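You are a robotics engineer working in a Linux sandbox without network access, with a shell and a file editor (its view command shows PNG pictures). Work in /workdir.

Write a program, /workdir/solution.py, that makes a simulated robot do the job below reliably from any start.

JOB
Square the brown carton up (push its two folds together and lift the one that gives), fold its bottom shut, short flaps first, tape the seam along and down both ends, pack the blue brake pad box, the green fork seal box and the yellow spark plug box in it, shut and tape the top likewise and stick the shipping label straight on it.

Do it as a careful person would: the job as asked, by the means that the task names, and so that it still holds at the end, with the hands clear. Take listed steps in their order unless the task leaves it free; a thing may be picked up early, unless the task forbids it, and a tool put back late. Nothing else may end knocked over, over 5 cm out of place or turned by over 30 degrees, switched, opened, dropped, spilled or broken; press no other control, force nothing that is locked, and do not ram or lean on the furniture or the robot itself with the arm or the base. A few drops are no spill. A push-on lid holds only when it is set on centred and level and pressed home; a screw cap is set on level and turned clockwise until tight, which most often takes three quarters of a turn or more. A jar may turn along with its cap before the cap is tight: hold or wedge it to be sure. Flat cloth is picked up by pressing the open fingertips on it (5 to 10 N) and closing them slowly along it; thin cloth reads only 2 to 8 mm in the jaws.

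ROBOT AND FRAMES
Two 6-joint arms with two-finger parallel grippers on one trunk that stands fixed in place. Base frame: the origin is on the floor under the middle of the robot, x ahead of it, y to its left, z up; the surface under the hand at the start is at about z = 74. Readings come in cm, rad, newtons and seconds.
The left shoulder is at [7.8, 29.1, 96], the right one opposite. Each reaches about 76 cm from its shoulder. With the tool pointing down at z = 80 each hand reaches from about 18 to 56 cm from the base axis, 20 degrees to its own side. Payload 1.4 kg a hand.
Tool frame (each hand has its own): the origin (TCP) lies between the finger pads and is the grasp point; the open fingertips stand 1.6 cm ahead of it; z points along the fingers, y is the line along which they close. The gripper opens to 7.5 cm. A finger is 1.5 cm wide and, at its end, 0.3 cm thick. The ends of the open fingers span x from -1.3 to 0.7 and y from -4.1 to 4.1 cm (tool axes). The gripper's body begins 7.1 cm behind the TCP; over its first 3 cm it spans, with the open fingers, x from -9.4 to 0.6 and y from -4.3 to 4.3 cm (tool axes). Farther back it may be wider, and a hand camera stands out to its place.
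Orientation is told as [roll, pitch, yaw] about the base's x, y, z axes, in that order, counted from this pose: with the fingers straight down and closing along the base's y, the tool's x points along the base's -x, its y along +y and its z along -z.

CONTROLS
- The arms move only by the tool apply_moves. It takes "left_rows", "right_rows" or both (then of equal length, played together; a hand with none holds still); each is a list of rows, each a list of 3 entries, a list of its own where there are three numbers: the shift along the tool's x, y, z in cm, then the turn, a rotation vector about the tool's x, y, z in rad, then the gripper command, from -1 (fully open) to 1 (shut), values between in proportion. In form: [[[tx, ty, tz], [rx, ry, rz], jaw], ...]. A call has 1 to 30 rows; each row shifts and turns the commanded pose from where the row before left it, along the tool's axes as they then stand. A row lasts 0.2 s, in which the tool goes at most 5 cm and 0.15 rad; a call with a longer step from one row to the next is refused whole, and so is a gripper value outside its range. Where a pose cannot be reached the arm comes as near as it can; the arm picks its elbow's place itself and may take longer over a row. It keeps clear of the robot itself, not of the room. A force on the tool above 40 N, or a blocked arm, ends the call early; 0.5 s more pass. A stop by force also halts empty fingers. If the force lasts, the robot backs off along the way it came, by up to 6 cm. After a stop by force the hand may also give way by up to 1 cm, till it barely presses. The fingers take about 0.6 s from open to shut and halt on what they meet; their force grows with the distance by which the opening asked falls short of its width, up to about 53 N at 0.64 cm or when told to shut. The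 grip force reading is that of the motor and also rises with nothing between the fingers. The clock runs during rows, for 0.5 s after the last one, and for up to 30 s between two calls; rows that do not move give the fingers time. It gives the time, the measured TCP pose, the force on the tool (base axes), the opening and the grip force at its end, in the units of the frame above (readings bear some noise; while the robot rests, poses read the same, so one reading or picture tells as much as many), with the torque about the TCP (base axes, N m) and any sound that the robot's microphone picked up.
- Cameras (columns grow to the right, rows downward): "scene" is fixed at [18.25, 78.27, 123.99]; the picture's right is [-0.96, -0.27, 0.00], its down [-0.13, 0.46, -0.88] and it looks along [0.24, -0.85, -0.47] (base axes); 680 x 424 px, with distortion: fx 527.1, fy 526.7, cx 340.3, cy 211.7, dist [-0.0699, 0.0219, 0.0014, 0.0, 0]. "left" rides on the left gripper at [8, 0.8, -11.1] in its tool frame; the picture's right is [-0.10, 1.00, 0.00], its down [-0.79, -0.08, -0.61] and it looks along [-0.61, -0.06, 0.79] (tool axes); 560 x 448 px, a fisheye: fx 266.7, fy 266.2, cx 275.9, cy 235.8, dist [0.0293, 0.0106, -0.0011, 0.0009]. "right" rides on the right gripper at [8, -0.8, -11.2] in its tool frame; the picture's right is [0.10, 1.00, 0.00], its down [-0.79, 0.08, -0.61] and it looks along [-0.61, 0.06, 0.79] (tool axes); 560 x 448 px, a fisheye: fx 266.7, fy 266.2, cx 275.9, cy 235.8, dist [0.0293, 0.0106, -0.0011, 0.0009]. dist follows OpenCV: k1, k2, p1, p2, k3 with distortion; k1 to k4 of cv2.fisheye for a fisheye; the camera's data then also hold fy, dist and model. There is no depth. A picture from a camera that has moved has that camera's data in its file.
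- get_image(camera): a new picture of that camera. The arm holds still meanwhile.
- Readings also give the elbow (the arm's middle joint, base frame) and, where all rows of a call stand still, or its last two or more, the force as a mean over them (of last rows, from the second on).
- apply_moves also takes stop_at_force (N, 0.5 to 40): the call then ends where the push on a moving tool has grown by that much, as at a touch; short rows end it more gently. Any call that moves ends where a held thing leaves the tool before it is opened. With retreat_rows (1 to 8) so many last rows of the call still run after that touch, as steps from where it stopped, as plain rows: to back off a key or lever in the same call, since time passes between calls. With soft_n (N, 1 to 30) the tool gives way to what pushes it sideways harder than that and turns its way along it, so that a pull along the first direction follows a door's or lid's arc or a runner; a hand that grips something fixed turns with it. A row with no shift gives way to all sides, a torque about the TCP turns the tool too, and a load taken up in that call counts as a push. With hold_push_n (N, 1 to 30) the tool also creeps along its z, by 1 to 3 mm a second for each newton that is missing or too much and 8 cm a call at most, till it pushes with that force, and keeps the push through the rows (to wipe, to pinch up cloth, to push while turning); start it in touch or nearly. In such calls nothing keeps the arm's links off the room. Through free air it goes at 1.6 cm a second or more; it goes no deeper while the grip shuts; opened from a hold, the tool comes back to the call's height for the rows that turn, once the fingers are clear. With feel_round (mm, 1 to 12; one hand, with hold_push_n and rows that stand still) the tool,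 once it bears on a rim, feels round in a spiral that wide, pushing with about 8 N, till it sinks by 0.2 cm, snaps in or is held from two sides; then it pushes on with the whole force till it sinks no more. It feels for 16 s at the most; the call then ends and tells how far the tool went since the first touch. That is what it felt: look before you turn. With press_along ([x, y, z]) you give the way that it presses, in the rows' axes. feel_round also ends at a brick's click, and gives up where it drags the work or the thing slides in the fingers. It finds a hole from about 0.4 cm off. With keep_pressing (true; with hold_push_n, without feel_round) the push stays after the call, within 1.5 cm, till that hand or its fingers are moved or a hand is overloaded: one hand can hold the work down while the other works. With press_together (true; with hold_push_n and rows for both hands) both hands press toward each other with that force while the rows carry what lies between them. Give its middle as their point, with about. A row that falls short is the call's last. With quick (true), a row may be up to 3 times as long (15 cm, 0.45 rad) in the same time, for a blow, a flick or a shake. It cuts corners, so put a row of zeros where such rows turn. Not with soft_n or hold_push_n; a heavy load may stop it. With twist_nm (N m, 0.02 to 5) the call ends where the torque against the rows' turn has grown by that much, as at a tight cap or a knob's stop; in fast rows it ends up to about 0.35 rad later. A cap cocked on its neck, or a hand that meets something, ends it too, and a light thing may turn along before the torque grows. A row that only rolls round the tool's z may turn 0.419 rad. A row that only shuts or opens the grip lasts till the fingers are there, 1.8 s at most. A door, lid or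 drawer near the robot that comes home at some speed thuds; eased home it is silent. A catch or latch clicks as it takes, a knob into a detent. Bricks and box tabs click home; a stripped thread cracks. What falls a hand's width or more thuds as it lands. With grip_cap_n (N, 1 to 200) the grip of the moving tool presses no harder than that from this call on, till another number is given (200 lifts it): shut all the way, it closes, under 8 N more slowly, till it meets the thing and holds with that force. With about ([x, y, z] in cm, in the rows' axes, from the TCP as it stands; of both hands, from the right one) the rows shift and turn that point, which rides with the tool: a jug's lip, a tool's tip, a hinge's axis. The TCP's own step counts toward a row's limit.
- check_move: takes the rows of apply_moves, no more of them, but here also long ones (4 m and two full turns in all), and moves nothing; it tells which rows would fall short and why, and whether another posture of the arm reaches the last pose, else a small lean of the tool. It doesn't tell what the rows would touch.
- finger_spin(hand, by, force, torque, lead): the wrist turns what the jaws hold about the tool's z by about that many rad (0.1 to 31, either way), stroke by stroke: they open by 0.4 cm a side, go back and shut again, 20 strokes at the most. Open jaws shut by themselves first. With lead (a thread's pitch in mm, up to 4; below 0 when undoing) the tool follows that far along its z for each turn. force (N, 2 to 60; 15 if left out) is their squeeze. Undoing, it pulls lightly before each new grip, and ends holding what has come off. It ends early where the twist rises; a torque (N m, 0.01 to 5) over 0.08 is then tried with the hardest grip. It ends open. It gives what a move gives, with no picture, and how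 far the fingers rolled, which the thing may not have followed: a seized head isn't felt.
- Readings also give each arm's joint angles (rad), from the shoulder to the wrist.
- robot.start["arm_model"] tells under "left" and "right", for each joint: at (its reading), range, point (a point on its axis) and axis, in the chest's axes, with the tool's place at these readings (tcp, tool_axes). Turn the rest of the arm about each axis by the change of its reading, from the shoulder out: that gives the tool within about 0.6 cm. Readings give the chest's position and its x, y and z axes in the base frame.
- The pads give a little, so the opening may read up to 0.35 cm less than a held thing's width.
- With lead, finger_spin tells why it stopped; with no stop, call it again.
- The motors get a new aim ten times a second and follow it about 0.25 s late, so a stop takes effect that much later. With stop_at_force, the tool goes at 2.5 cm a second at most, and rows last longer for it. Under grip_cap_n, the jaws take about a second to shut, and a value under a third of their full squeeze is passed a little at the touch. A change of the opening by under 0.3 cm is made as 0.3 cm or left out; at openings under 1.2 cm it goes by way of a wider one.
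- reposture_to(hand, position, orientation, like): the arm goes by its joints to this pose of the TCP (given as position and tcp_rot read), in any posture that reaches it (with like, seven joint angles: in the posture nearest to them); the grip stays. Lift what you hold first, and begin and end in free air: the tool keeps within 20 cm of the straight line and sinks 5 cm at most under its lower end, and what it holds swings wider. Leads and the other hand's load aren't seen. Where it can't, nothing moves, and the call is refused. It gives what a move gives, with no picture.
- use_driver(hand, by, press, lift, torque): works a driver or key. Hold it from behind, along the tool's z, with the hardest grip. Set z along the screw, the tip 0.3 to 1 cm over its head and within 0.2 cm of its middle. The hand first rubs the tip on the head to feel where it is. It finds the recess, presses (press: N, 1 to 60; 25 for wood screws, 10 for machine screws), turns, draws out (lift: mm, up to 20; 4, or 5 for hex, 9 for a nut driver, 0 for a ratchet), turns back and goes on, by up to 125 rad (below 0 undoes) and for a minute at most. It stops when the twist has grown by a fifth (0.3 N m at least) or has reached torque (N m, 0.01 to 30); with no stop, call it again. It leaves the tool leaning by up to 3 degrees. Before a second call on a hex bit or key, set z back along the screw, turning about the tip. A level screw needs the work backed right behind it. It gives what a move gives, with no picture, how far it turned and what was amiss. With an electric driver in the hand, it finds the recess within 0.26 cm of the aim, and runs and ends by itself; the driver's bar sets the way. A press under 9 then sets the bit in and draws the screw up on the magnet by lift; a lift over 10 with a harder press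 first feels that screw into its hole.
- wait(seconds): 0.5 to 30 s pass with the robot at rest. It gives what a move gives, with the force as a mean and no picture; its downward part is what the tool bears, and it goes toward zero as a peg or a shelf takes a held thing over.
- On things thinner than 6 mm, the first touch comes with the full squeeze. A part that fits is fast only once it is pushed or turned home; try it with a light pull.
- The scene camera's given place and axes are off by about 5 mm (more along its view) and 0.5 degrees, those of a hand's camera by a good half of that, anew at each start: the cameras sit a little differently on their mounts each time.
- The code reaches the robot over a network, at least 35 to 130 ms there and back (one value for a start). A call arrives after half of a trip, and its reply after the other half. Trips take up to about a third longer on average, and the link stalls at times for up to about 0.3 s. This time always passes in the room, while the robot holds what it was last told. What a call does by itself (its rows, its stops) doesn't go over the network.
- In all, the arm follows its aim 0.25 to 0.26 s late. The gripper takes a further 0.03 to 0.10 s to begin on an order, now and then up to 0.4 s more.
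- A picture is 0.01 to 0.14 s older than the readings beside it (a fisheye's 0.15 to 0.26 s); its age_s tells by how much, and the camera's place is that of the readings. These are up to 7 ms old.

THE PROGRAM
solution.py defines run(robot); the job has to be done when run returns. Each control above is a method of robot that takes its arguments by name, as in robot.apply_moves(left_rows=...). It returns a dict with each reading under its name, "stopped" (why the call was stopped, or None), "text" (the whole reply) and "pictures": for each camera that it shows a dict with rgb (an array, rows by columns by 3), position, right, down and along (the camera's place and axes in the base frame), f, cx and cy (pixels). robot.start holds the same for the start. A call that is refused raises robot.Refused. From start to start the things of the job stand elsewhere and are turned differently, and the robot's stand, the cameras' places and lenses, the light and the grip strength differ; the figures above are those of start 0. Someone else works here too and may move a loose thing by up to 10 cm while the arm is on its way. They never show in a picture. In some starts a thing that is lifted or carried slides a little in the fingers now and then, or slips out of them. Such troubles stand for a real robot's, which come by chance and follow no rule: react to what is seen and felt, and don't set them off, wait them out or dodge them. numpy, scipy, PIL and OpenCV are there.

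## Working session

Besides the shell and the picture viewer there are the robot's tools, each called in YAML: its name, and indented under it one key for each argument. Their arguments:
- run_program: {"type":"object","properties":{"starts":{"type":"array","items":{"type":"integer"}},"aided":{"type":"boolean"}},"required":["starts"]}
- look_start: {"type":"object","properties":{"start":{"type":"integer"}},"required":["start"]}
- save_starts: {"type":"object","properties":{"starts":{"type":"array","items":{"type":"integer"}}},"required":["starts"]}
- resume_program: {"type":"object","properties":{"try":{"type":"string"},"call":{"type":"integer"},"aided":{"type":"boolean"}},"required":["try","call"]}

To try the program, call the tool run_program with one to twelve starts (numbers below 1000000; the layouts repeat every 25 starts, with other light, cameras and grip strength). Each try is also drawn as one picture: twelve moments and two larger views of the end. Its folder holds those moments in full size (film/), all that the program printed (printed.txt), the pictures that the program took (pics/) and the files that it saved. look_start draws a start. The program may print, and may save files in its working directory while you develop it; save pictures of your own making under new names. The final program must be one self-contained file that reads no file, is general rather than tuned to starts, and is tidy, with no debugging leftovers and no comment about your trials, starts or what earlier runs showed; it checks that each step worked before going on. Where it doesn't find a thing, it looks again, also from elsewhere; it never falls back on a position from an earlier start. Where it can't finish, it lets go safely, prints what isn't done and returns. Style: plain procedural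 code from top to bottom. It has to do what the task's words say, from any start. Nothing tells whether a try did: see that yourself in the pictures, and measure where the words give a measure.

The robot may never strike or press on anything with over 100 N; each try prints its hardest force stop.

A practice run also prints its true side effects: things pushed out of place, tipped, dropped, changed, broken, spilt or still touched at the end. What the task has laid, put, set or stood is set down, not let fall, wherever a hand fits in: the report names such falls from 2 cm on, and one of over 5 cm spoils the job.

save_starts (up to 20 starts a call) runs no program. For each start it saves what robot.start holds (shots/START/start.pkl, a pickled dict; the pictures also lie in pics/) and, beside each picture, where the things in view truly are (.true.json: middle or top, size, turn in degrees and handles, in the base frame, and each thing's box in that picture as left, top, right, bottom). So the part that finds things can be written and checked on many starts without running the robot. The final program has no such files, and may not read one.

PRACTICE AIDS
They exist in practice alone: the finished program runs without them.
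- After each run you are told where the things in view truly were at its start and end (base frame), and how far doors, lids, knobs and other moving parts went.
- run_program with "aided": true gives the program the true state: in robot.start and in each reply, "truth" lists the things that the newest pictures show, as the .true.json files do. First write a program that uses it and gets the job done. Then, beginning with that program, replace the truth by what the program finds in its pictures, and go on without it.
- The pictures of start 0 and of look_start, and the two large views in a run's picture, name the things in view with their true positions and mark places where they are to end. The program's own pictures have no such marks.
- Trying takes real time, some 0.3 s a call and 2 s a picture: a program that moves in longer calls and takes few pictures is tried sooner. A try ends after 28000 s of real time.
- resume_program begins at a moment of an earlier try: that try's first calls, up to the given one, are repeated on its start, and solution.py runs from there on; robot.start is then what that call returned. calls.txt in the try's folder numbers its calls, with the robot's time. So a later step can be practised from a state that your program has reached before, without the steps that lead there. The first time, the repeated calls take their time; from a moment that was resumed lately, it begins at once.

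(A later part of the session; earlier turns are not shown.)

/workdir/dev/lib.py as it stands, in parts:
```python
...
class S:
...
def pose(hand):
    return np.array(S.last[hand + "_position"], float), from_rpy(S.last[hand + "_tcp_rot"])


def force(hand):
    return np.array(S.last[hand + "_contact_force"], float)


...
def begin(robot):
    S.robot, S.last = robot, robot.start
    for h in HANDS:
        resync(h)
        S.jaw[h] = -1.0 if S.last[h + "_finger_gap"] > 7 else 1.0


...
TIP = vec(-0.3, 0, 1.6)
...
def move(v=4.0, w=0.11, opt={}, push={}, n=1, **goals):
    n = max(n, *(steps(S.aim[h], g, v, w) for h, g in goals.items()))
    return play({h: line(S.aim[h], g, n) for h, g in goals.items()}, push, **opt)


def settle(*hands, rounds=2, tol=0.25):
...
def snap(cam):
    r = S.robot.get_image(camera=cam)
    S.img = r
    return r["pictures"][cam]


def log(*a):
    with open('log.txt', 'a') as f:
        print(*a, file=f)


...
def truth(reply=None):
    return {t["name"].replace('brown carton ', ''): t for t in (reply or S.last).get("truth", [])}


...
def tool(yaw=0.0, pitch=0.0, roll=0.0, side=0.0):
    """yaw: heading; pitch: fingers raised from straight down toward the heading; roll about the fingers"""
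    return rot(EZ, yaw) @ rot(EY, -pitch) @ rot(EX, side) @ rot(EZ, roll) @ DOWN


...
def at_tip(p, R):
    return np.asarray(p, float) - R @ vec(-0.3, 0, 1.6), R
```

View /workdir/v/b.png

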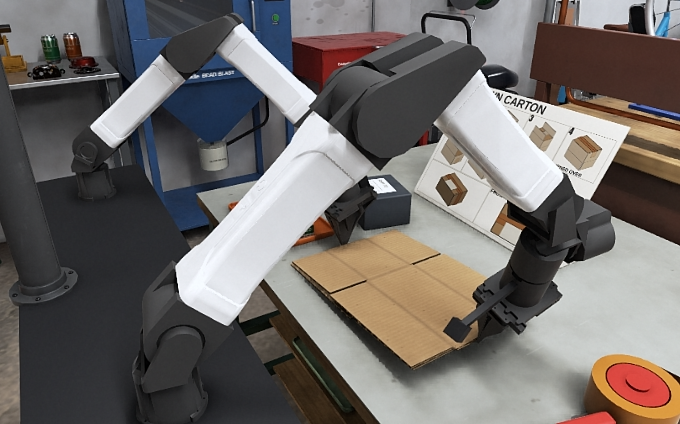

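```bash
cd /workdir; ls; ls dev runs | head -80; cat dev/lib.py
```

```text
__pycache__
dev
last.sh
mk.sh
mont.py
pics
runs
shots
solution.py
start0
t1.py
t2.py
t3.py
t4.py
t5.py
t6.py
v
dev:
e1.py
lib.py

runs:
003_start3
004_start0
005_start0
006_start0
006_start1
006_start2
007_start18
008_start18
009_start18
010_start18
011_start18
012_start18
013_start18
014_start18
015_start18
import math
import re
import time
import cv2
import numpy as np
from scipy.spatial.transform import Rotation, Slerp
from scipy.optimize import least_squares
np.set_printoptions(precision=2, suppress=True, linewidth=170)

HANDS = ("left", "right")
DOWN = np.diag([-1.0, 1.0, -1.0])
EX, EY, EZ = np.eye(3)
rad = math.radians
deg = math.degrees


def vec(*a):
    return np.array(a, float)


def unit(v):
    return np.asarray(v, float) / np.linalg.norm(v)


def rot(axis, degrees):
    return Rotation.from_rotvec(unit(axis) * rad(degrees)).as_matrix()


def rotvec(R):
    return Rotation.from_matrix(R).as_rotvec()


def from_rpy(rpy):
    return Rotation.from_euler("xyz", rpy).as_matrix() @ DOWN


def to_rpy(R):
    return Rotation.from_matrix(R @ DOWN).as_euler("xyz")


def frame(z, y=None, x=None):
    z = unit(z)
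    if y is not None:
        y = unit(np.asarray(y, float) - z * np.dot(z, y))
        return np.column_stack([np.cross(y, z), y, z])
    x = unit(np.asarray(x, float) - z * np.dot(z, x))
    return np.column_stack([x, np.cross(z, x), z])


LIM = np.array([[-2.583, 3.019], [-1.536, 2.059], [0.035, 3.054], [-1.536, 1.536], [0.035, 3.107], [-2.059, 2.059]])
L1, L2, A2 = 26.4, math.hypot(24.5, 6.0), math.atan2(6.0, 24.5)


def fk(hand, q):
    s = 1 if hand == "left" else -1
    R = rot(EZ, -s * deg(q[0]))
    p = vec(6, 30 * s, 96) + R @ vec(2, 0, 0)
    pts = [p]
    R = R @ rot(EY, deg(q[1]))
    p = p + R @ vec(0, 0, 26.4)
    pts.append(p)
    R = R @ rot(EY, deg(q[2]) - 90)
    p = p + R @ vec(24.5, 0, 6)
    pts.append(p)
    R = R @ rot(EY, deg(q[3]) - 90)
    p = p + R @ vec(0, 0, -7.4)
    pts.append(p)
    R = R @ rot(EX, s * (deg(q[4]) - 90)) @ rot(EZ, s * deg(q[5]))
    return p + R @ vec(-4.4, 0, -16.63), R @ DOWN, pts


def ik(hand, p, R):
    """joint angles and margin (rad) to the nearest limit; negative: out of reach"""
    s = 1 if hand == "left" else -1
    w = p - R @ vec(4.4, 0, 16.63) - vec(6, 30 * s, 96)
    yaw = math.atan2(w[1], w[0])
    M = rot(EZ, -deg(yaw)) @ R @ DOWN
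    pitch, side, roll = Rotation.from_matrix(M).as_euler("YXZ")
    r = math.hypot(w[0], w[1]) - 2 + 7.4 * math.sin(pitch)
    h = w[2] + 7.4 * math.cos(pitch)
    d = math.hypot(r, h)
    c = (d * d - L1 * L1 - L2 * L2) / (2 * L1 * L2)
    bend = math.acos(max(-1, min(1, c)))
    q1 = math.atan2(r, h) - math.atan2(L2 * math.sin(bend), L1 + L2 * math.cos(bend))
    q2 = bend + A2
    q = vec(-s * yaw, q1, q2, pitch - q1 - q2 + math.pi, math.pi / 2 + s * side, s * roll)
    margin = min(np.min(q - LIM[:, 0]), np.min(LIM[:, 1] - q), (L1 + L2 - d) / 10)
    return q, margin


def joints(reply, hand):
    return np.delete(np.array(reply[hand + "_joint angles"]), 2)


def project(cam, pts):
    d = np.atleast_2d(pts) - np.array(cam["position"])
    c = d @ np.array([cam["right"], cam["down"], cam["along"]]).T
    k = cam["dist"]
    if cam["model"] == "fisheye":
        r = np.hypot(c[:, 0], c[:, 1]) + 1e-9
        t = np.arctan2(r, c[:, 2])
        g = t * (1 + k[0] * t**2 + k[1] * t**4 + k[2] * t**6 + k[3] * t**8) / r
        x, y = c[:, 0] * g, c[:, 1] * g
    else:
        z = np.maximum(c[:, 2], 1e-3)
        a, b = c[:, 0] / z, c[:, 1] / z
        r2 = np.minimum(a * a + b * b, 1.5)
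        g = 1 + k[0] * r2 + k[1] * r2**2 + k[4] * r2**3
        x = a * g + 2 * k[2] * a * b + k[3] * (r2 + 2 * a * a)
        y = b * g + k[2] * (r2 + 2 * b * b) + 2 * k[3] * a * b
    return np.column_stack([cam["f"] * x + cam["cx"], cam["fy"] * y + cam["cy"]])


def rays(cam, px):
    px = np.atleast_2d(np.asarray(px, float))
    x, y = (px[:, 0] - cam["cx"]) / cam["f"], (px[:, 1] - cam["cy"]) / cam["fy"]
    k = cam["dist"]
    if cam["model"] == "fisheye":
        r = np.hypot(x, y) + 1e-9
        t = r.copy()
        for _ in range(12):
            t = r / (1 + k[0] * t**2 + k[1] * t**4 + k[2] * t**6 + k[3] * t**8)
        c = np.column_stack([np.sin(t) * x / r, np.sin(t) * y / r, np.cos(t)])
    else:
        a, b = x.copy(), y.copy()
        for _ in range(12):
            r2 = a * a + b * b
            g = 1 + k[0] * r2 + k[1] * r2**2 + k[4] * r2**3
            a, b = (x - 2 * k[2] * a * b - k[3] * (r2 + 2 * a * a)) / g, (y - k[2] * (r2 + 2 * b * b) - 2 * k[3] * a * b) / g
        c = np.column_stack([a, b, np.ones_like(a)])
        c /= np.linalg.norm(c, axis=1)[:, None]
    return c @ np.array([cam["right"], cam["down"], cam["along"]])


def on_plane(cam, px, z):
    d = rays(cam, px)
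    o = np.array(cam["position"])
    return o + d * ((z - o[2]) / d[:, 2])[:, None]


class S:
    robot = None
    last = None
    cmd = {}    # pose last commanded
    aim = {}    # pose last wanted
    lag = {}    # side of each joint's friction band, -1..1
    trim = {}   # joint offsets that make up for sag
    jaw = {}
    push = {}   # (force, point in tool axes) that the hand is to exert


FRICTION = np.radians([0.33, 0.72, 0.95, 1.5, 1.4, 1.4])


def pose(hand):
    return np.array(S.last[hand + "_position"], float), from_rpy(S.last[hand + "_tcp_rot"])


def force(hand):
    return np.array(S.last[hand + "_contact_force"], float)


def resync(h):
    S.cmd[h] = S.aim[h] = pose(h)
    S.lag[h], S.trim[h], S.push[h] = np.zeros(6), np.zeros(6), np.zeros(3)


def begin(robot):
    S.robot, S.last = robot, robot.start
    for h in HANDS:
        resync(h)
        S.jaw[h] = -1.0 if S.last[h + "_finger_gap"] > 7 else 1.0


def line(a, b, n):
    w = rotvec(a[1].T @ b[1])
    return [(a[0] + (b[0] - a[0]) * i / n, a[1] @ Rotation.from_rotvec(w * i / n).as_matrix()) for i in range(1, n + 1)]


def steps(a, b, v, w):
    return max(1, math.ceil(max(np.linalg.norm(b[0] - a[0]) / v, np.linalg.norm(rotvec(a[1].T @ b[1])) / w)))


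STIFFNESS = vec(80, 80, 80, 10, 10, 10)
TIP = vec(-0.3, 0, 1.6)


def deflection(h, q, f, point):
    """how far the joints must be aimed past q for the hand to exert f at a point (tool axes)"""
    at = [p + R @ point for p, R, _ in [fk(h, q + d) for d in np.vstack([np.zeros(6), 1e-4 * np.eye(6)])]]
    return (np.array(at[1:]) - at[0]) @ f * 100 / STIFFNESS


def commands(h, path, push=None):
    out, q0 = [], ik(h, *S.aim[h])[0]
    f0 = S.push[h]
    S.push[h] = f1 = f0 if push is None else np.asarray(push, float)
    for i, goal in enumerate(path):
        f = f0 + (f1 - f0) * (i + 1) / len(path)
        q, m = ik(h, *goal)
        if m < 0.01:
            raise RuntimeError(f"out of reach {h} {goal[0]} {q} {m:.2f}")
        S.lag[h] = np.clip(S.lag[h] + (q - q0) / (0.5 * FRICTION), -1, 1)
        q0 = q
        c = q + S.lag[h] * FRICTION + S.trim[h] + (deflection(h, q, f, TIP) if f.any() else 0)
        c = np.clip(c, LIM[:, 0] + 0.01, LIM[:, 1] - 0.01)
        c[2] = max(c[2], A2 + 0.12)
        out.append(fk(h, c)[:2])
    S.aim[h] = path[-1]
    return out


def play(paths, push={}, **opt):
    n = max(len(p) for p in paths.values())
    aims = {h: (p + [p[-1]] * n)[:n] for h, p in paths.items()}
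    track = {h: [(S.cmd[h], S.aim[h])] for h in paths}
    cmds = {h: commands(h, aims[h], push.get(h)) for h in paths}
    rows = {h: [] for h in paths}
    for i in range(n):
        k = max(steps(S.cmd[h], cmds[h][i], 4.85, 0.145) for h in paths)
        for h in paths:
            for q, Q in line(S.cmd[h], cmds[h][i], k):
                p, R = S.cmd[h]
                t, w = (R.T @ (q - p)).round(2), rotvec(R.T @ Q).round(3)
                t, w = t * (np.linalg.norm(t) > 0.045), w * (np.linalg.norm(w) > 0.0025)
                rows[h].append([t.tolist(), w.tolist(), float(S.jaw[h])])
                S.cmd[h] = (p + R @ t, R @ Rotation.from_rotvec(w).as_matrix())
                track[h].append((S.cmd[h], aims[h][i]))
    n = len(rows[h])
    for k in range(0, n, 30):
        S.last = S.robot.apply_moves(**{h + "_rows": r[k:k + 30] for h, r in rows.items()}, **opt)
        if S.last["stopped"]:
            log("STOP", S.last["stopped"])
            found = re.search(r"row (\d+)", S.last["stopped"])
            row = min(n, k + (int(found.group(1)) if found else 30))
            for h in paths:
                i = min(range(k, row + 1), key=lambda i: np.linalg.norm(track[h][i][0][0] - pose(h)[0]))
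                S.cmd[h], S.aim[h] = track[h][i]
            return False
    return True


def move(v=4.0, w=0.11, opt={}, push={}, n=1, **goals):
    n = max(n, *(steps(S.aim[h], g, v, w) for h, g in goals.items()))
    return play({h: line(S.aim[h], g, n) for h, g in goals.items()}, push, **opt)


def settle(*hands, rounds=2, tol=0.25):
    for _ in range(rounds):
        todo = []
        for h in hands:
            p, R = pose(h)
            if np.linalg.norm(p - S.aim[h][0]) > tol or np.linalg.norm(rotvec(R.T @ S.aim[h][1])) > tol * 0.07:
                todo.append(h)
                e = ik(h, *S.aim[h])[0] - joints(S.last, h)
                S.trim[h] = S.trim[h] + e
                S.lag[h] = np.where(np.abs(e) > 0.4 * FRICTION, np.clip(S.lag[h] + 1.2 * np.sign(e), -1, 1), S.lag[h])
        if not todo:
            return
        play({h: [S.aim[h]] for h in todo})


def grip(hand, jaw, **opt):
    S.jaw[hand] = jaw
    S.last = S.robot.apply_moves(**{hand + "_rows": [[[0, 0, 0], [0, 0, 0], jaw]] * 2}, **opt)


def snap(cam):
    r = S.robot.get_image(camera=cam)
    S.img = r
    return r["pictures"][cam]


def log(*a):
    with open('log.txt', 'a') as f:
        print(*a, file=f)


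def showq(tag="", hands=HANDS):
    for h in hands:
        log(f"{tag:8s}{h[0]} cmd-meas", np.degrees(ik(h, *S.cmd[h])[0] - joints(S.last, h)).round(1), 'lag', S.lag[h].round(1), 'trim', np.degrees(S.trim[h]).round(1), 'F', force(h))


def show(tag="", hands=HANDS):
    for h in hands:
        p, R = pose(h)
        log(f"{tag:8s}{h[0]} t={S.last['time']:.1f} p={p.round(1)} e={(p - S.aim[h][0]).round(1)} er={np.degrees(rotvec(R @ S.aim[h][1].T)).round(1)} F={force(h)} gap={S.last[h + '_finger_gap']} gf={S.last[h + '_grip_force']}")


def truth(reply=None):
    return {t["name"].replace('brown carton ', ''): t for t in (reply or S.last).get("truth", [])}


def tc(tag='', reply=None):
    T = truth(reply)
    c = T.get('brown carton')
    log(f'{tag:8s}', c and (c['centre'], c['yaw'], c['tilt']), ' '.join(f"{''.join(w[0] for w in k.split())}={t['now']:.0f}" for k, t in sorted(T.items(), key=lambda k: k[0].split()[::-1]) if 'now' in t))


CAM_AT = {"left": vec(8, 0.8, -11.1), "right": vec(8, -0.8, -11.2)}


def tool(yaw=0.0, pitch=0.0, roll=0.0, side=0.0):
    """yaw: heading; pitch: fingers raised from straight down toward the heading; roll about the fingers"""
    return rot(EZ, yaw) @ rot(EY, -pitch) @ rot(EX, side) @ rot(EZ, roll) @ DOWN


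def cam_pose(hand, at, target, up=EZ):
    """tool pose that puts the hand camera at `at`, with the target in the free upper part of its picture"""
    look = unit(vec(-0.15, 0, 1))
    a = frame(look, y=EY)
    b = frame(np.asarray(target, float) - at, x=-np.asarray(up, float))
    R = b @ a.T
    return np.asarray(at, float) - R @ CAM_AT[hand], R


def go(h, p, R, **k):
    q, m = ik(h, p, R)
    if m < 0.02:
        log('MARGIN', h, p, q, m)
    ok = move(**{h: (np.asarray(p, float), R)}, **k)
    show('', [h])
    return ok


def at_tip(p, R):
    return np.asarray(p, float) - R @ vec(-0.3, 0, 1.6), R
```

```bash
cd /workdir; cat dev/e1.py; cat mk.sh last.sh mont.py
```

```text
def run(robot):
    begin(robot)
    xc, yc = 48, -7
    S.jaw['left'] = S.jaw['right'] = 1
    RL = lambda s: tool(0, 20, 0, -s)
    RR = lambda s: tool(0, 10, 0, s)
    move(left=at_tip((xc, yc+12, 84), RL(20)), right=at_tip((xc, yc-27.5, 84), RR(25)))
    move(v=1.5,left=at_tip((xc, yc+12, 76), RL(20)), right=at_tip((xc, yc-27.5, 76), RR(25))); show('above')
    move(v=0.4, left=at_tip((xc, yc+12, 73.8), RL(20)), right=at_tip((xc, yc-27.5, 74.4), RR(25))); show('down')
    move(v=0.5, right=at_tip((xc, yc-24.5, 74.4), RR(25))); show('in'); tc()
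    F=20
    move(n=5,left=S.aim['left'],right=S.aim['right'],push=dict(left=(0,-F,-1),right=(0,F,0.05*F))); show('F%d'%F); tc()
    move(n=5,right=at_tip((xc, yc-24.5, 76), RR(25))); show('lift'); tc()
    for sl in (20,14,8,2):
        for sr in ((20,15,10,5,0) if sl in (20,8) else (0,5,10,15,20)):
            move(n=3,left=at_tip((xc, yc+12, 73.8), RL(sl)),right=at_tip((xc, yc-24.5, 76), RR(sr))); tc(f'{sl} {sr}')
            if truth()['left wall']['now']>10 or max(np.linalg.norm(pose(h)[0]-S.aim[h][0]) for h in HANDS)>4: 
                show(); snap('scene'); tc('',S.img); return
        show()
    snap('scene')
#!/bin/bash
cat dev/lib.py "$@" > solution.py; python3 -m py_compile solution.py
#!/bin/bash
ls -d /workdir/runs/* | sort | tail -1
import sys,cv2,glob,numpy as np
# mont.py out cols scale files...
out,cols,sc=sys.argv[1],int(sys.argv[2]),float(sys.argv[3])
fs=sys.argv[4:]
ims=[]
for f in fs:
    im=cv2.imread(f)
    im=cv2.resize(im,None,fx=sc,fy=sc,interpolation=cv2.INTER_CUBIC if sc>1 else cv2.INTER_AREA)
    cv2.putText(im,f.split('/')[-1][:-4],(3,14),0,0.5,(0,255,0),1)
    ims.append(im)
H=max(i.shape[0] for i in ims);W=max(i.shape[1] for i in ims)
rows=(len(ims)+cols-1)//cols
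M=np.zeros((rows*H,cols*W,3),np.uint8)
for k,im in enumerate(ims):
    M[k//cols*H:k//cols*H+im.shape[0],k%cols*W:k%cols*W+im.shape[1]]=im
cv2.imwrite(out,M)
```

View /workdir/start0/pics/000_scene.png

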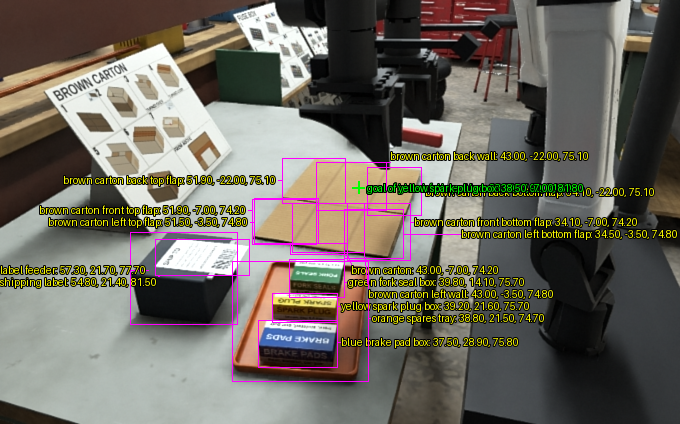

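```bash
cd /workdir; ls shots/18 shots/18/pics; cat shots/18/pics/000_scene.true.json | head -c 6000; echo; cat runs/015_start18/log.txt; cat runs/015_start18/printed.txt; ls runs/015_start18 runs/015_start18/film
```

```text
shots/18:
pics
start.pkl

shots/18/pics:
000_left.json
000_left.png
000_left.true.json
000_right.json
000_right.png
000_right.true.json
000_scene.json
000_scene.png
000_scene.true.json
{"time_s": 0.0, "things": [{"name": "brown carton", "centre": [48.0, -7.0, 74.2], "size": [22.0, 10.1, 0.4], "yaw": -90.0, "tilt": 0, "foot_top_z": [74.0, 74.3]}, {"name": "blue brake pad box", "centre": [40.9, 29.7, 75.8], "size": [9.5, 5.0, 2.8], "yaw": 0.0, "tilt": 0, "foot_top_z": [74.4, 77.2], "box": [243, 189, 289, 216]}, {"name": "brown carton inside", "top": [43.5, -7.0, 81.8], "size": [20.8, 13.8], "yaw": -90.0}, {"name": "green fork seal box", "centre": [40.6, 14.8, 75.7], "size": [7.5, 5.6, 2.6], "yaw": -1.0, "tilt": 0, "foot_top_z": [74.4, 77.0], "box": [270, 214, 314, 244]}, {"name": "yellow spark plug box", "centre": [41.3, 22.2, 75.7], "size": [9.0, 2.6, 2.6], "yaw": 1.0, "tilt": 0, "foot_top_z": [74.4, 77.0], "box": [259, 202, 301, 227]}, {"name": "shipping label", "centre": [58.4, 14.0, 81.5], "size": [7.6, 11.4, 0.0], "yaw": -103.0, "tilt": 0, "foot_top_z": [81.4, 81.6], "box": [339, 178, 397, 198]}, {"name": "brown carton front bottom flap", "centre": [39.1, -7.0, 74.2], "handles": [[36.1, -3.4, 74.2]], "moves": "turns", "axis": [0.0, 1.0, 0.0], "pivot": [42.9, -7.0, 74.2], "now": 0.0, "shut_open": [90.0, 0.0], "box": [293, 266, 366, 331]}, {"name": "brown carton left bottom flap", "centre": [39.5, -3.5, 74.8], "handles": [[36.5, -5.9, 74.9]], "moves": "turns", "axis": [0.0, -1.0, 0.03], "pivot": [43.3, -3.5, 74.8], "now": 0.0, "shut_open": [90.0,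 0.0], "box": [295, 253, 370, 303]}, {"name": "orange spares tray", "centre": [40.9, 22.2, 74.7], "size": [24.0, 16.0, 1.4], "yaw": -90.0, "tilt": 0, "foot_top_z": [74.0, 75.4], "box": [228, 191, 335, 253]}, {"name": "brown carton back bottom flap", "centre": [39.1, -22.0, 75.1], "handles": [[36.1, -25.6, 75.1]], "moves": "turns", "axis": [0.0, -1.0, 0.0], "pivot": [42.9, -22.0, 75.1], "now": 0.0, "shut_open": [90.0, 0.0], "box": [332, 290, 455, 389]}, {"name": "brown carton left wall", "centre": [48.0, -3.5, 74.8], "moves": "turns", "axis": [-1.0, 0.0, 0.0], "pivot": [48.0, -11.0, 74.9], "now": 2.0, "shut_open": [90.0, 0.0], "box": [328, 240, 414, 288]}, {"name": "brown carton right bottom flap", "centre": [39.5, -25.5, 74.4], "handles": [[36.5, -23.1, 74.4]], "moves": "turns", "axis": [0.0, 1.0, -0.03], "pivot": [43.3, -25.5, 74.4], "now": -0.0, "shut_open": [90.0, 0.0], "box": [356, 331, 455, 390]}, {"name": "brown carton back wall", "centre": [48.0, -22.0, 75.1], "moves": "turns", "axis": [-1.0, 0.0, 0.0], "pivot": [48.0, -33.0, 74.9], "now": 178.0, "shut_open": [90.0, 0.0], "box": [369, 272, 508, 370]}, {"name": "brown carton right wall", "centre": [48.0, -25.5, 74.4], "moves": "turns", "axis": [-1.0, 0.0, 0.0], "pivot": [48.0, -18.0, 74.3], "now": 2.0, "shut_open": [90.0, 0.0], "box": [456, 346, 505, 371]}, {"name": "brown carton left top flap", "centre": [56.5, -3.5, 74.8], "handles": [[59.5, -3.5, 74.8]], "moves": "turns", "axis": [0.0, 1.0, -0.03], "pivot": [52.7, -3.5, 74.8], "now": 0.0, "shut_open": [90.0, 0.0], "box": [370, 232, 445, 273]}, {"name": "brown carton front top flap", "centre": [56.9, -7.0, 74.2], "handles": [[59.9, -7.0, 74.2]], "moves": "turns", "axis": [0.0, -1.0, 0.0], "pivot": [53.1, -7.0, 74.2], "now": 0.0, "shut_open": [90.0, 0.0], "box": [416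, 263, 444, 273]}]}
above   l t=4.0 p=[46.9  5.2 77.6] e=[-0.3 -0.3  0.3] er=[-1.1  0.3  0.1] F=[ 0.7 -0.3  1.4] gap=0.0 gf=44.9
above   r t=4.0 p=[ 47.6 -35.6  77.6] e=[ 0.1 -0.4  0.2] er=[ 0.1 -1.4  0.3] F=[ 0.  -0.4  0.7] gap=0.0 gf=44.8
down    l t=5.9 p=[47.2  5.1 75.6] e=[-0.  -0.5  0.5] er=[-1.4 -0.3  0.1] F=[ 0.6 -0.6  1.2] gap=0.0 gf=44.8
down    r t=5.9 p=[ 47.8 -35.6  76.1] e=[ 0.3 -0.5  0.4] er=[-0.  -2.   0.4] F=[-0.8 -0.2  1.6] gap=0.0 gf=44.4
in      l t=7.7 p=[47.2  5.1 75.6] e=[ 0.  -0.5  0.5] er=[-1.4 -0.4  0.1] F=[-0.3 -0.9  1.1] gap=0.0 gf=44.6
in      r t=7.7 p=[ 47.8 -32.8  75.7] e=[ 0.3 -0.6 -0.1] er=[ 0.1 -0.7 -0.8] F=[ 3.2 -4.5  2.4] gap=0.0 gf=45.2
         ([48.0, -6.2, 74.2], -90.0, 0) bbf=0 fbf=0 lbf=0 rbf=-0 btf=0 ltf=0 rtf=-0 bw=178 lw=2 rw=2
F20     l t=9.4 p=[47.1  4.4 75.8] e=[-0.1 -1.2  0.7] er=[-2.5 -0.7 -0.4] F=[-0.2 19.7  4.5] gap=0.0 gf=44.3
F20     r t=9.4 p=[ 47.7 -32.   75.8] e=[0.2 0.2 0. ] er=[ 1.1 -0.6 -0.8] F=[  1.7 -22.6  -0.5] gap=0.0 gf=44.4
         ([47.9, -6.2, 74.2], -89.0, 0) bbf=0 fbf=0 lbf=0 rbf=-0 btf=0 ltf=0 rtf=-0 bw=178 lw=2 rw=2
lift    l t=11.1 p=[47.1  4.4 75.8] e=[-0.1 -1.2  0.7] er=[-2.5 -0.7 -0.4] F=[-0.1 19.6  4.6] gap=0.0 gf=44.5
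lift    r t=11.1 p=[ 47.5 -32.   77.3] e=[ 0.1  0.2 -0.1] er=[ 1.2  0.1 -0.9] F=[  1.  -21.9  -1.9] gap=0.0 gf=44.0
         ([47.8, -6.2, 74.6], -90.0, 2) bbf=0 fbf=0 lbf=0 rbf=-0 btf=0 ltf=0 rtf=-0 bw=178 lw=2 rw=2
20 20    ([48.0, -6.2, 74.6], -89.0, 2) bbf=0 fbf=0 lbf=0 rbf=-0 btf=0 ltf=0 rtf=-0 bw=178 lw=2 rw=2
20 15    ([48.0, -6.2, 74.6], -89.0, 2) bbf=0 fbf=0 lbf=0 rbf=-0 btf=0 ltf=0 rtf=-0 bw=178 lw=2 rw=2
20 10    ([48.0, -6.2, 74.6], -88.0, 2) bbf=0 fbf=0 lbf=0 rbf=-0 btf=0 ltf=0 rtf=-0 bw=178 lw=2 rw=2
20 5     ([48.0, -6.2, 74.6], -89.0, 2) bbf=0 fbf=0 lbf=0 rbf=-0 btf=0 ltf=0 rtf=-0 bw=178 lw=2 rw=2
20 0     ([48.0, -6.2, 74.7], -89.0, 3) bbf=0 fbf=0 lbf=0 rbf=-0 btf=0 ltf=0 rtf=-0 bw=178 lw=2 rw=2
        l t=17.5 p=[47.1  4.4 75.8] e=[-0.1 -1.2  0.7] er=[-2.6 -0.6 -0.2] F=[-1.  19.2  4.7] gap=0.0 gf=44.4
        r t=17.5 p=[ 48.3 -31.5  77.5] e=[ 0.8 -0.  -0.1] er=[ 1.6 -2.   0.8] F=[  2.4 -20.9   0.4] gap=0.0 gf=44.5
14 0     ([48.1, -5.8, 74.6], -89.0, 2) bbf=0 fbf=0 lbf=0 rbf=-0 btf=0 ltf=0 rtf=-0 bw=178 lw=2 rw=2
14 5     ([48.0, -5.8, 74.7], -89.0, 3) bbf=0 fbf=0 lbf=0 rbf=-0 btf=0 ltf=0 rtf=-0 bw=178 lw=2 rw=2
14 10    ([48.0, -5.8, 74.9], -89.0, 4) bbf=0 fbf=-0 lbf=0 rbf=-0 btf=0 ltf=0 rtf=-0 bw=178 lw=2 rw=2
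14 15    ([48.0, -5.8, 74.9], -90.0, 4) bbf=0 fbf=-0 lbf=0 rbf=-0 btf=0 ltf=0 rtf=-0 bw=178 lw=2 rw=2
14 20    ([48.0, -5.8, 74.9], -90.0, 4) bbf=0 fbf=-0 lbf=0 rbf=-0 btf=0 ltf=0 rtf=-0 bw=178 lw=2 rw=2
        l t=23.9 p=[47.3  4.6 75.9] e=[ 0.1 -0.8  0.8] er=[-2.7 -0.5 -0.2] F=[-3.1 21.   1.3] gap=0.0 gf=44.8
        r t=23.9 p=[ 47.6 -31.5  78.3] e=[0.1 0.5 0.9] er=[ 0.1 -0.3  0.5] F=[ -2.1 -17.1   0.5] gap=0.0 gf=44.2
8 20     ([48.0, -5.8, 74.9], -90.0, 4) bbf=0 fbf=-0 lbf=0 rbf=-0 ftf=0 ltf=0 rtf=-0 bw=178 lw=2 rw=2
8 15     ([48.0, -5.8, 74.6], -89.0, 2) bbf=0 fbf=-0 lbf=0 rbf=-0 btf=0 ltf=0 rtf=-0 bw=178 lw=2 rw=2
8 10     ([48.1, -5.8, 74.6], -89.0, 2) bbf=0 fbf=-0 lbf=0 rbf=-0 btf=0 ltf=0 rtf=-0 bw=178 lw=2 rw=2
8 5      ([48.1, -5.8, 74.6], -89.0, 2) bbf=0 fbf=-0 lbf=0 rbf=-0 btf=0 ltf=0 rtf=-0 bw=178 lw=2 rw=2
8 0      ([48.1, -5.7, 74.7], -89.0, 3) bbf=0 fbf=-0 lbf=0 rbf=-0 btf=0 ltf=0 rtf=-0 bw=178 lw=2 rw=2
        l t=30.2 p=[47.3  4.5 76. ] e=[ 0.1 -0.7  0.8] er=[-2.3 -0.4 -0.2] F=[-3.6 22.4  3.3] gap=0.0 gf=44.5
        r t=30.2 p=[ 48.3 -31.1  77.5] e=[ 0.9  0.4 -0. ] er=[ 2.5 -2.1  0.9] F=[  3.7 -21.5  -0.2] gap=0.0 gf=44.3
2 0      ([48.1, -5.7, 74.7], -89.0, 3) bbf=0 fbf=-0 lbf=0 rbf=-0 btf=0 ltf=0 rtf=-0 bw=178 lw=2 rw=2
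2 5      ([48.1, -5.7, 74.7], -89.0, 3) bbf=0 fbf=-0 lbf=0 rbf=-0 btf=0 ltf=0 rtf=-0 bw=178 lw=2 rw=2
2 10     ([48.1, -5.8, 75.0], -89.0, 4) bbf=0 fbf=-0 lbf=0 rbf=-0 btf=0 ltf=0 rtf=-0 bw=178 lw=2 rw=2
2 15     ([48.0, -5.8, 75.0], -89.0, 4) bbf=0 fbf=-0 lbf=0 rbf=-0 ftf=-0 ltf=0 rtf=-0 bw=178 lw=2 rw=2
2 20     ([48.1, -5.8, 74.9], -89.0, 4) bbf=0 fbf=-0 lbf=0 rbf=-0 ftf=-0 ltf=0 rtf=-0 bw=178 lw=2 rw=2
        l t=36.3 p=[47.3  4.2 76.1] e=[ 0.1 -0.8  0.9] er=[-2.3 -0.3 -0.3] F=[-4.2 22.4  2.3] gap=0.0 gf=44.2
        r t=36.3 p=[ 47.9 -31.5  78.3] e=[0.5 0.5 0.9] er=[ 0.3 -0.9  0.5] F=[ -3.1 -16.6   1. ] gap=0.0 gf=44.4
runs/015_start18:
calls.txt
film
film.png
log.txt
pics
printed.txt
solution.py

runs/015_start18/film:
00_0s.png
01_6s.png
02_6s.png
03_11s.png
04_16s.png
05_21s.png
06_21s.png
07_28s.png
08_33s.png
09_36s.png
10_36s.png
11_36s.png
```

```bash
cd /workdir; cat > dev/e1.py <<'EOF'

def th(tag):
    T = truth()
    c = T['brown carton']
    log(f'{tag:10s}', c['centre'], c['yaw'], c['tilt'], 'lw', T['left wall']['now'], 'rw', T['right wall']['now'], 'bw', T['back wall']['now'], 'C', T['back wall']['pivot'],
        'tipL', (pose('left')[0] + pose('left')[1] @ TIP).round(1), 'tipR', (pose('right')[0] + pose('right')[1] @ TIP).round(1), force('left'), force('right'))
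    return T['left wall']['now']


def run(robot):
    begin(robot)
    xc, yc = 48, -7
    S.jaw['left'] = S.jaw['right'] = 1
    RL = lambda s: tool(0, 25, 0, -s)
    RR = lambda s: tool(0, 10, 0, s)
    move(left=at_tip((xc, yc+12.5, 84), RL(32)), right=at_tip((xc, yc-28, 84), RR(25)))
    move(v=1.5, left=at_tip((xc, yc+12.5, 76), RL(32)), right=at_tip((xc, yc-28, 76), RR(25))); th('above')
    move(v=0.4, left=at_tip((xc, yc+12.5, 74.0), RL(32)), push=dict(left=(0, 0, -10))); th('down')
    for sr, z in ((10, 74.4), (18, 74.4), (30, 74.5), (30, 74.7), (30, 74.9)):
        log('---', sr, z)
        move(v=1, right=at_tip((xc, yc-28, z+1), RR(sr)))
        move(v=0.4, right=at_tip((xc, yc-28, z), RR(sr))); settle('right'); th('hover')
        move(v=0.5, right=at_tip((xc, yc-24.3, z), RR(sr))); th('in')
        for F in (10, 20, 26):
            move(n=4, left=S.aim['left'], right=at_tip((xc, yc-24.3, z + F * 0.04), RR(sr)), push=dict(left=(0, -F * 0.7, -10), right=(0, F, 0.03 * F)))
            if th('F%d' % F) > 10:
                snap('scene'); return
        move(n=4, right=at_tip((xc, yc-24.3, z + 2.5), RR(sr)))
        if th('lift') > 10:
            snap('scene'); return
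        move(n=4, right=at_tip((xc, yc-24.3, z + 0.3), RR(sr)))
        move(n=4, left=S.aim['left'], right=at_tip((xc, yc-26, z + 0.3), RR(sr)), push=dict(left=(0, 0, -10), right=(0, 0, 0))); th('free')
    snap('scene')
EOF
./mk.sh dev/e1.py
```

```text
(no output)
```

run_program:
  starts: [18]
  aided: true

```text
start 18: the program ran to its end; ended at 79 s after 56 calls; force stops 0; side effects: pc label is still touched; picture: runs/016_start18/film.png
truly, at the start (base frame, cm): brown carton middle [48.0, -7.0, 74.2], turned -90.0 degrees; blue brake pad box middle [40.9, 29.7, 75.8], turned 0.0 degrees; brown carton inside top [43.5, -7.0, 81.8], turned -90.0 degrees; green fork seal box middle [40.6, 14.8, 75.7], turned -1.0 degrees; yellow spark plug box middle [41.3, 22.2, 75.7], turned 1.0 degrees; shipping label middle [58.4, 14.0, 81.5], turned -103.0 degrees; brown carton front bottom flap middle [39.1, -7.0, 74.2], turned to 0.0 degrees (shut 90.0, open 0.0); brown carton left bottom flap middle [39.5, -3.5, 74.8], turned to 0.0 degrees (shut 90.0, open 0.0); orange spares tray middle [40.9, 22.2, 74.7], turned -90.0 degrees; brown carton back bottom flap middle [39.1, -22.0, 75.1], turned to 0.0 degrees (shut 90.0, open 0.0); brown carton left wall middle [48.0, -3.5, 74.8], turned to 2.0 degrees (shut 90.0, open 0.0); brown carton right bottom flap middle [39.5, -25.5, 74.4], turned to -0.0 degrees (shut 90.0, open 0.0); brown carton back wall middle [48.0, -22.0, 75.1], turned to 178.0 degrees (shut 90.0, open 0.0); brown carton right wall middle [48.0, -25.5, 74.4], turned to 2.0 degrees (shut 90.0, open 0.0); brown carton left top flap middle [56.5, -3.5, 74.8], turned to 0.0 degrees (shut 90.0, open 0.0); brown carton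 front top flap middle [56.9, -7.0, 74.2], turned to 0.0 degrees (shut 90.0, open 0.0)
truly, at the end (base frame, cm): brown carton middle [45.2, -5.4, 74.2], turned -90.0 degrees; blue brake pad box middle [40.9, 29.7, 75.8], turned 0.0 degrees; brown carton inside top [40.7, -5.4, 81.8], turned -90.0 degrees; green fork seal box middle [40.6, 14.8, 75.7], turned -1.0 degrees; yellow spark plug box middle [41.3, 22.2, 75.7], turned 1.0 degrees; shipping label middle [58.4, 14.1, 81.5], turned -103.0 degrees; brown carton left wall middle [45.1, -1.9, 74.8], turned to 2.0 degrees (shut 90.0, open 0.0); brown carton right wall middle [45.3, -23.9, 74.4], turned to 2.0 degrees (shut 90.0, open 0.0); brown carton left top flap middle [53.6, -1.8, 74.8], turned to -0.1 degrees (shut 90.0, open 0.0); brown carton left bottom flap middle [36.7, -1.9, 74.8], turned to 0.0 degrees (shut 90.0, open 0.0); brown carton back wall middle [45.2, -20.4, 75.1], turned to 178.0 degrees (shut 90.0, open 0.0); brown carton front top flap middle [54.0, -5.3, 74.2], turned to 0.3 degrees (shut 90.0, open 0.0); brown carton right bottom flap middle [36.8, -23.9, 74.4], turned to 0.0 degrees (shut 90.0, open 0.0); brown carton back top flap middle [54.1, -20.3, 75.1], turned to 0.2 degrees (shut 90.0, open 0.0); brown carton front bottom flap middle [36.3, -5.4, 74.2], turned to 0.0 degrees (shut 90.0, open 0.0); label feeder middle [60.9, 13.5, 77.7], turned -103.0 degrees
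truly, parts that move: brown carton front bottom flap turns from 90 (shut) to 0 (open) degrees: 0 at the start, 0 to 0.1 on the way, 0 at the end; brown carton left bottom flap turns from 90 (shut) to 0 (open) degrees: 0 at the start, 0 to 0 on the way, 0 at the end; brown carton back bottom flap turns from 90 (shut) to 0 (open) degrees: 0 at the start, 0 to 0 on the way, 0 at the end; brown carton left wall turns from 90 (shut) to 0 (open) degrees: 2 at the start, 2 to 2.1 on the way, 2 at the end; brown carton right bottom flap turns from 90 (shut) to 0 (open) degrees: -0 at the start, -0 to -0 on the way, 0 at the end; brown carton back wall turns from 90 (shut) to 0 (open) degrees: 178 at the start, 178 to 178 on the way, 178 at the end; brown carton right wall turns from 90 (shut) to 0 (open) degrees: 2 at the start, 2 to 2.1 on the way, 2 at the end; brown carton left top flap turns from 90 (shut) to 0 (open) degrees: 0 at the start, -0.1 to 0 on the way, -0.1 at the end
```

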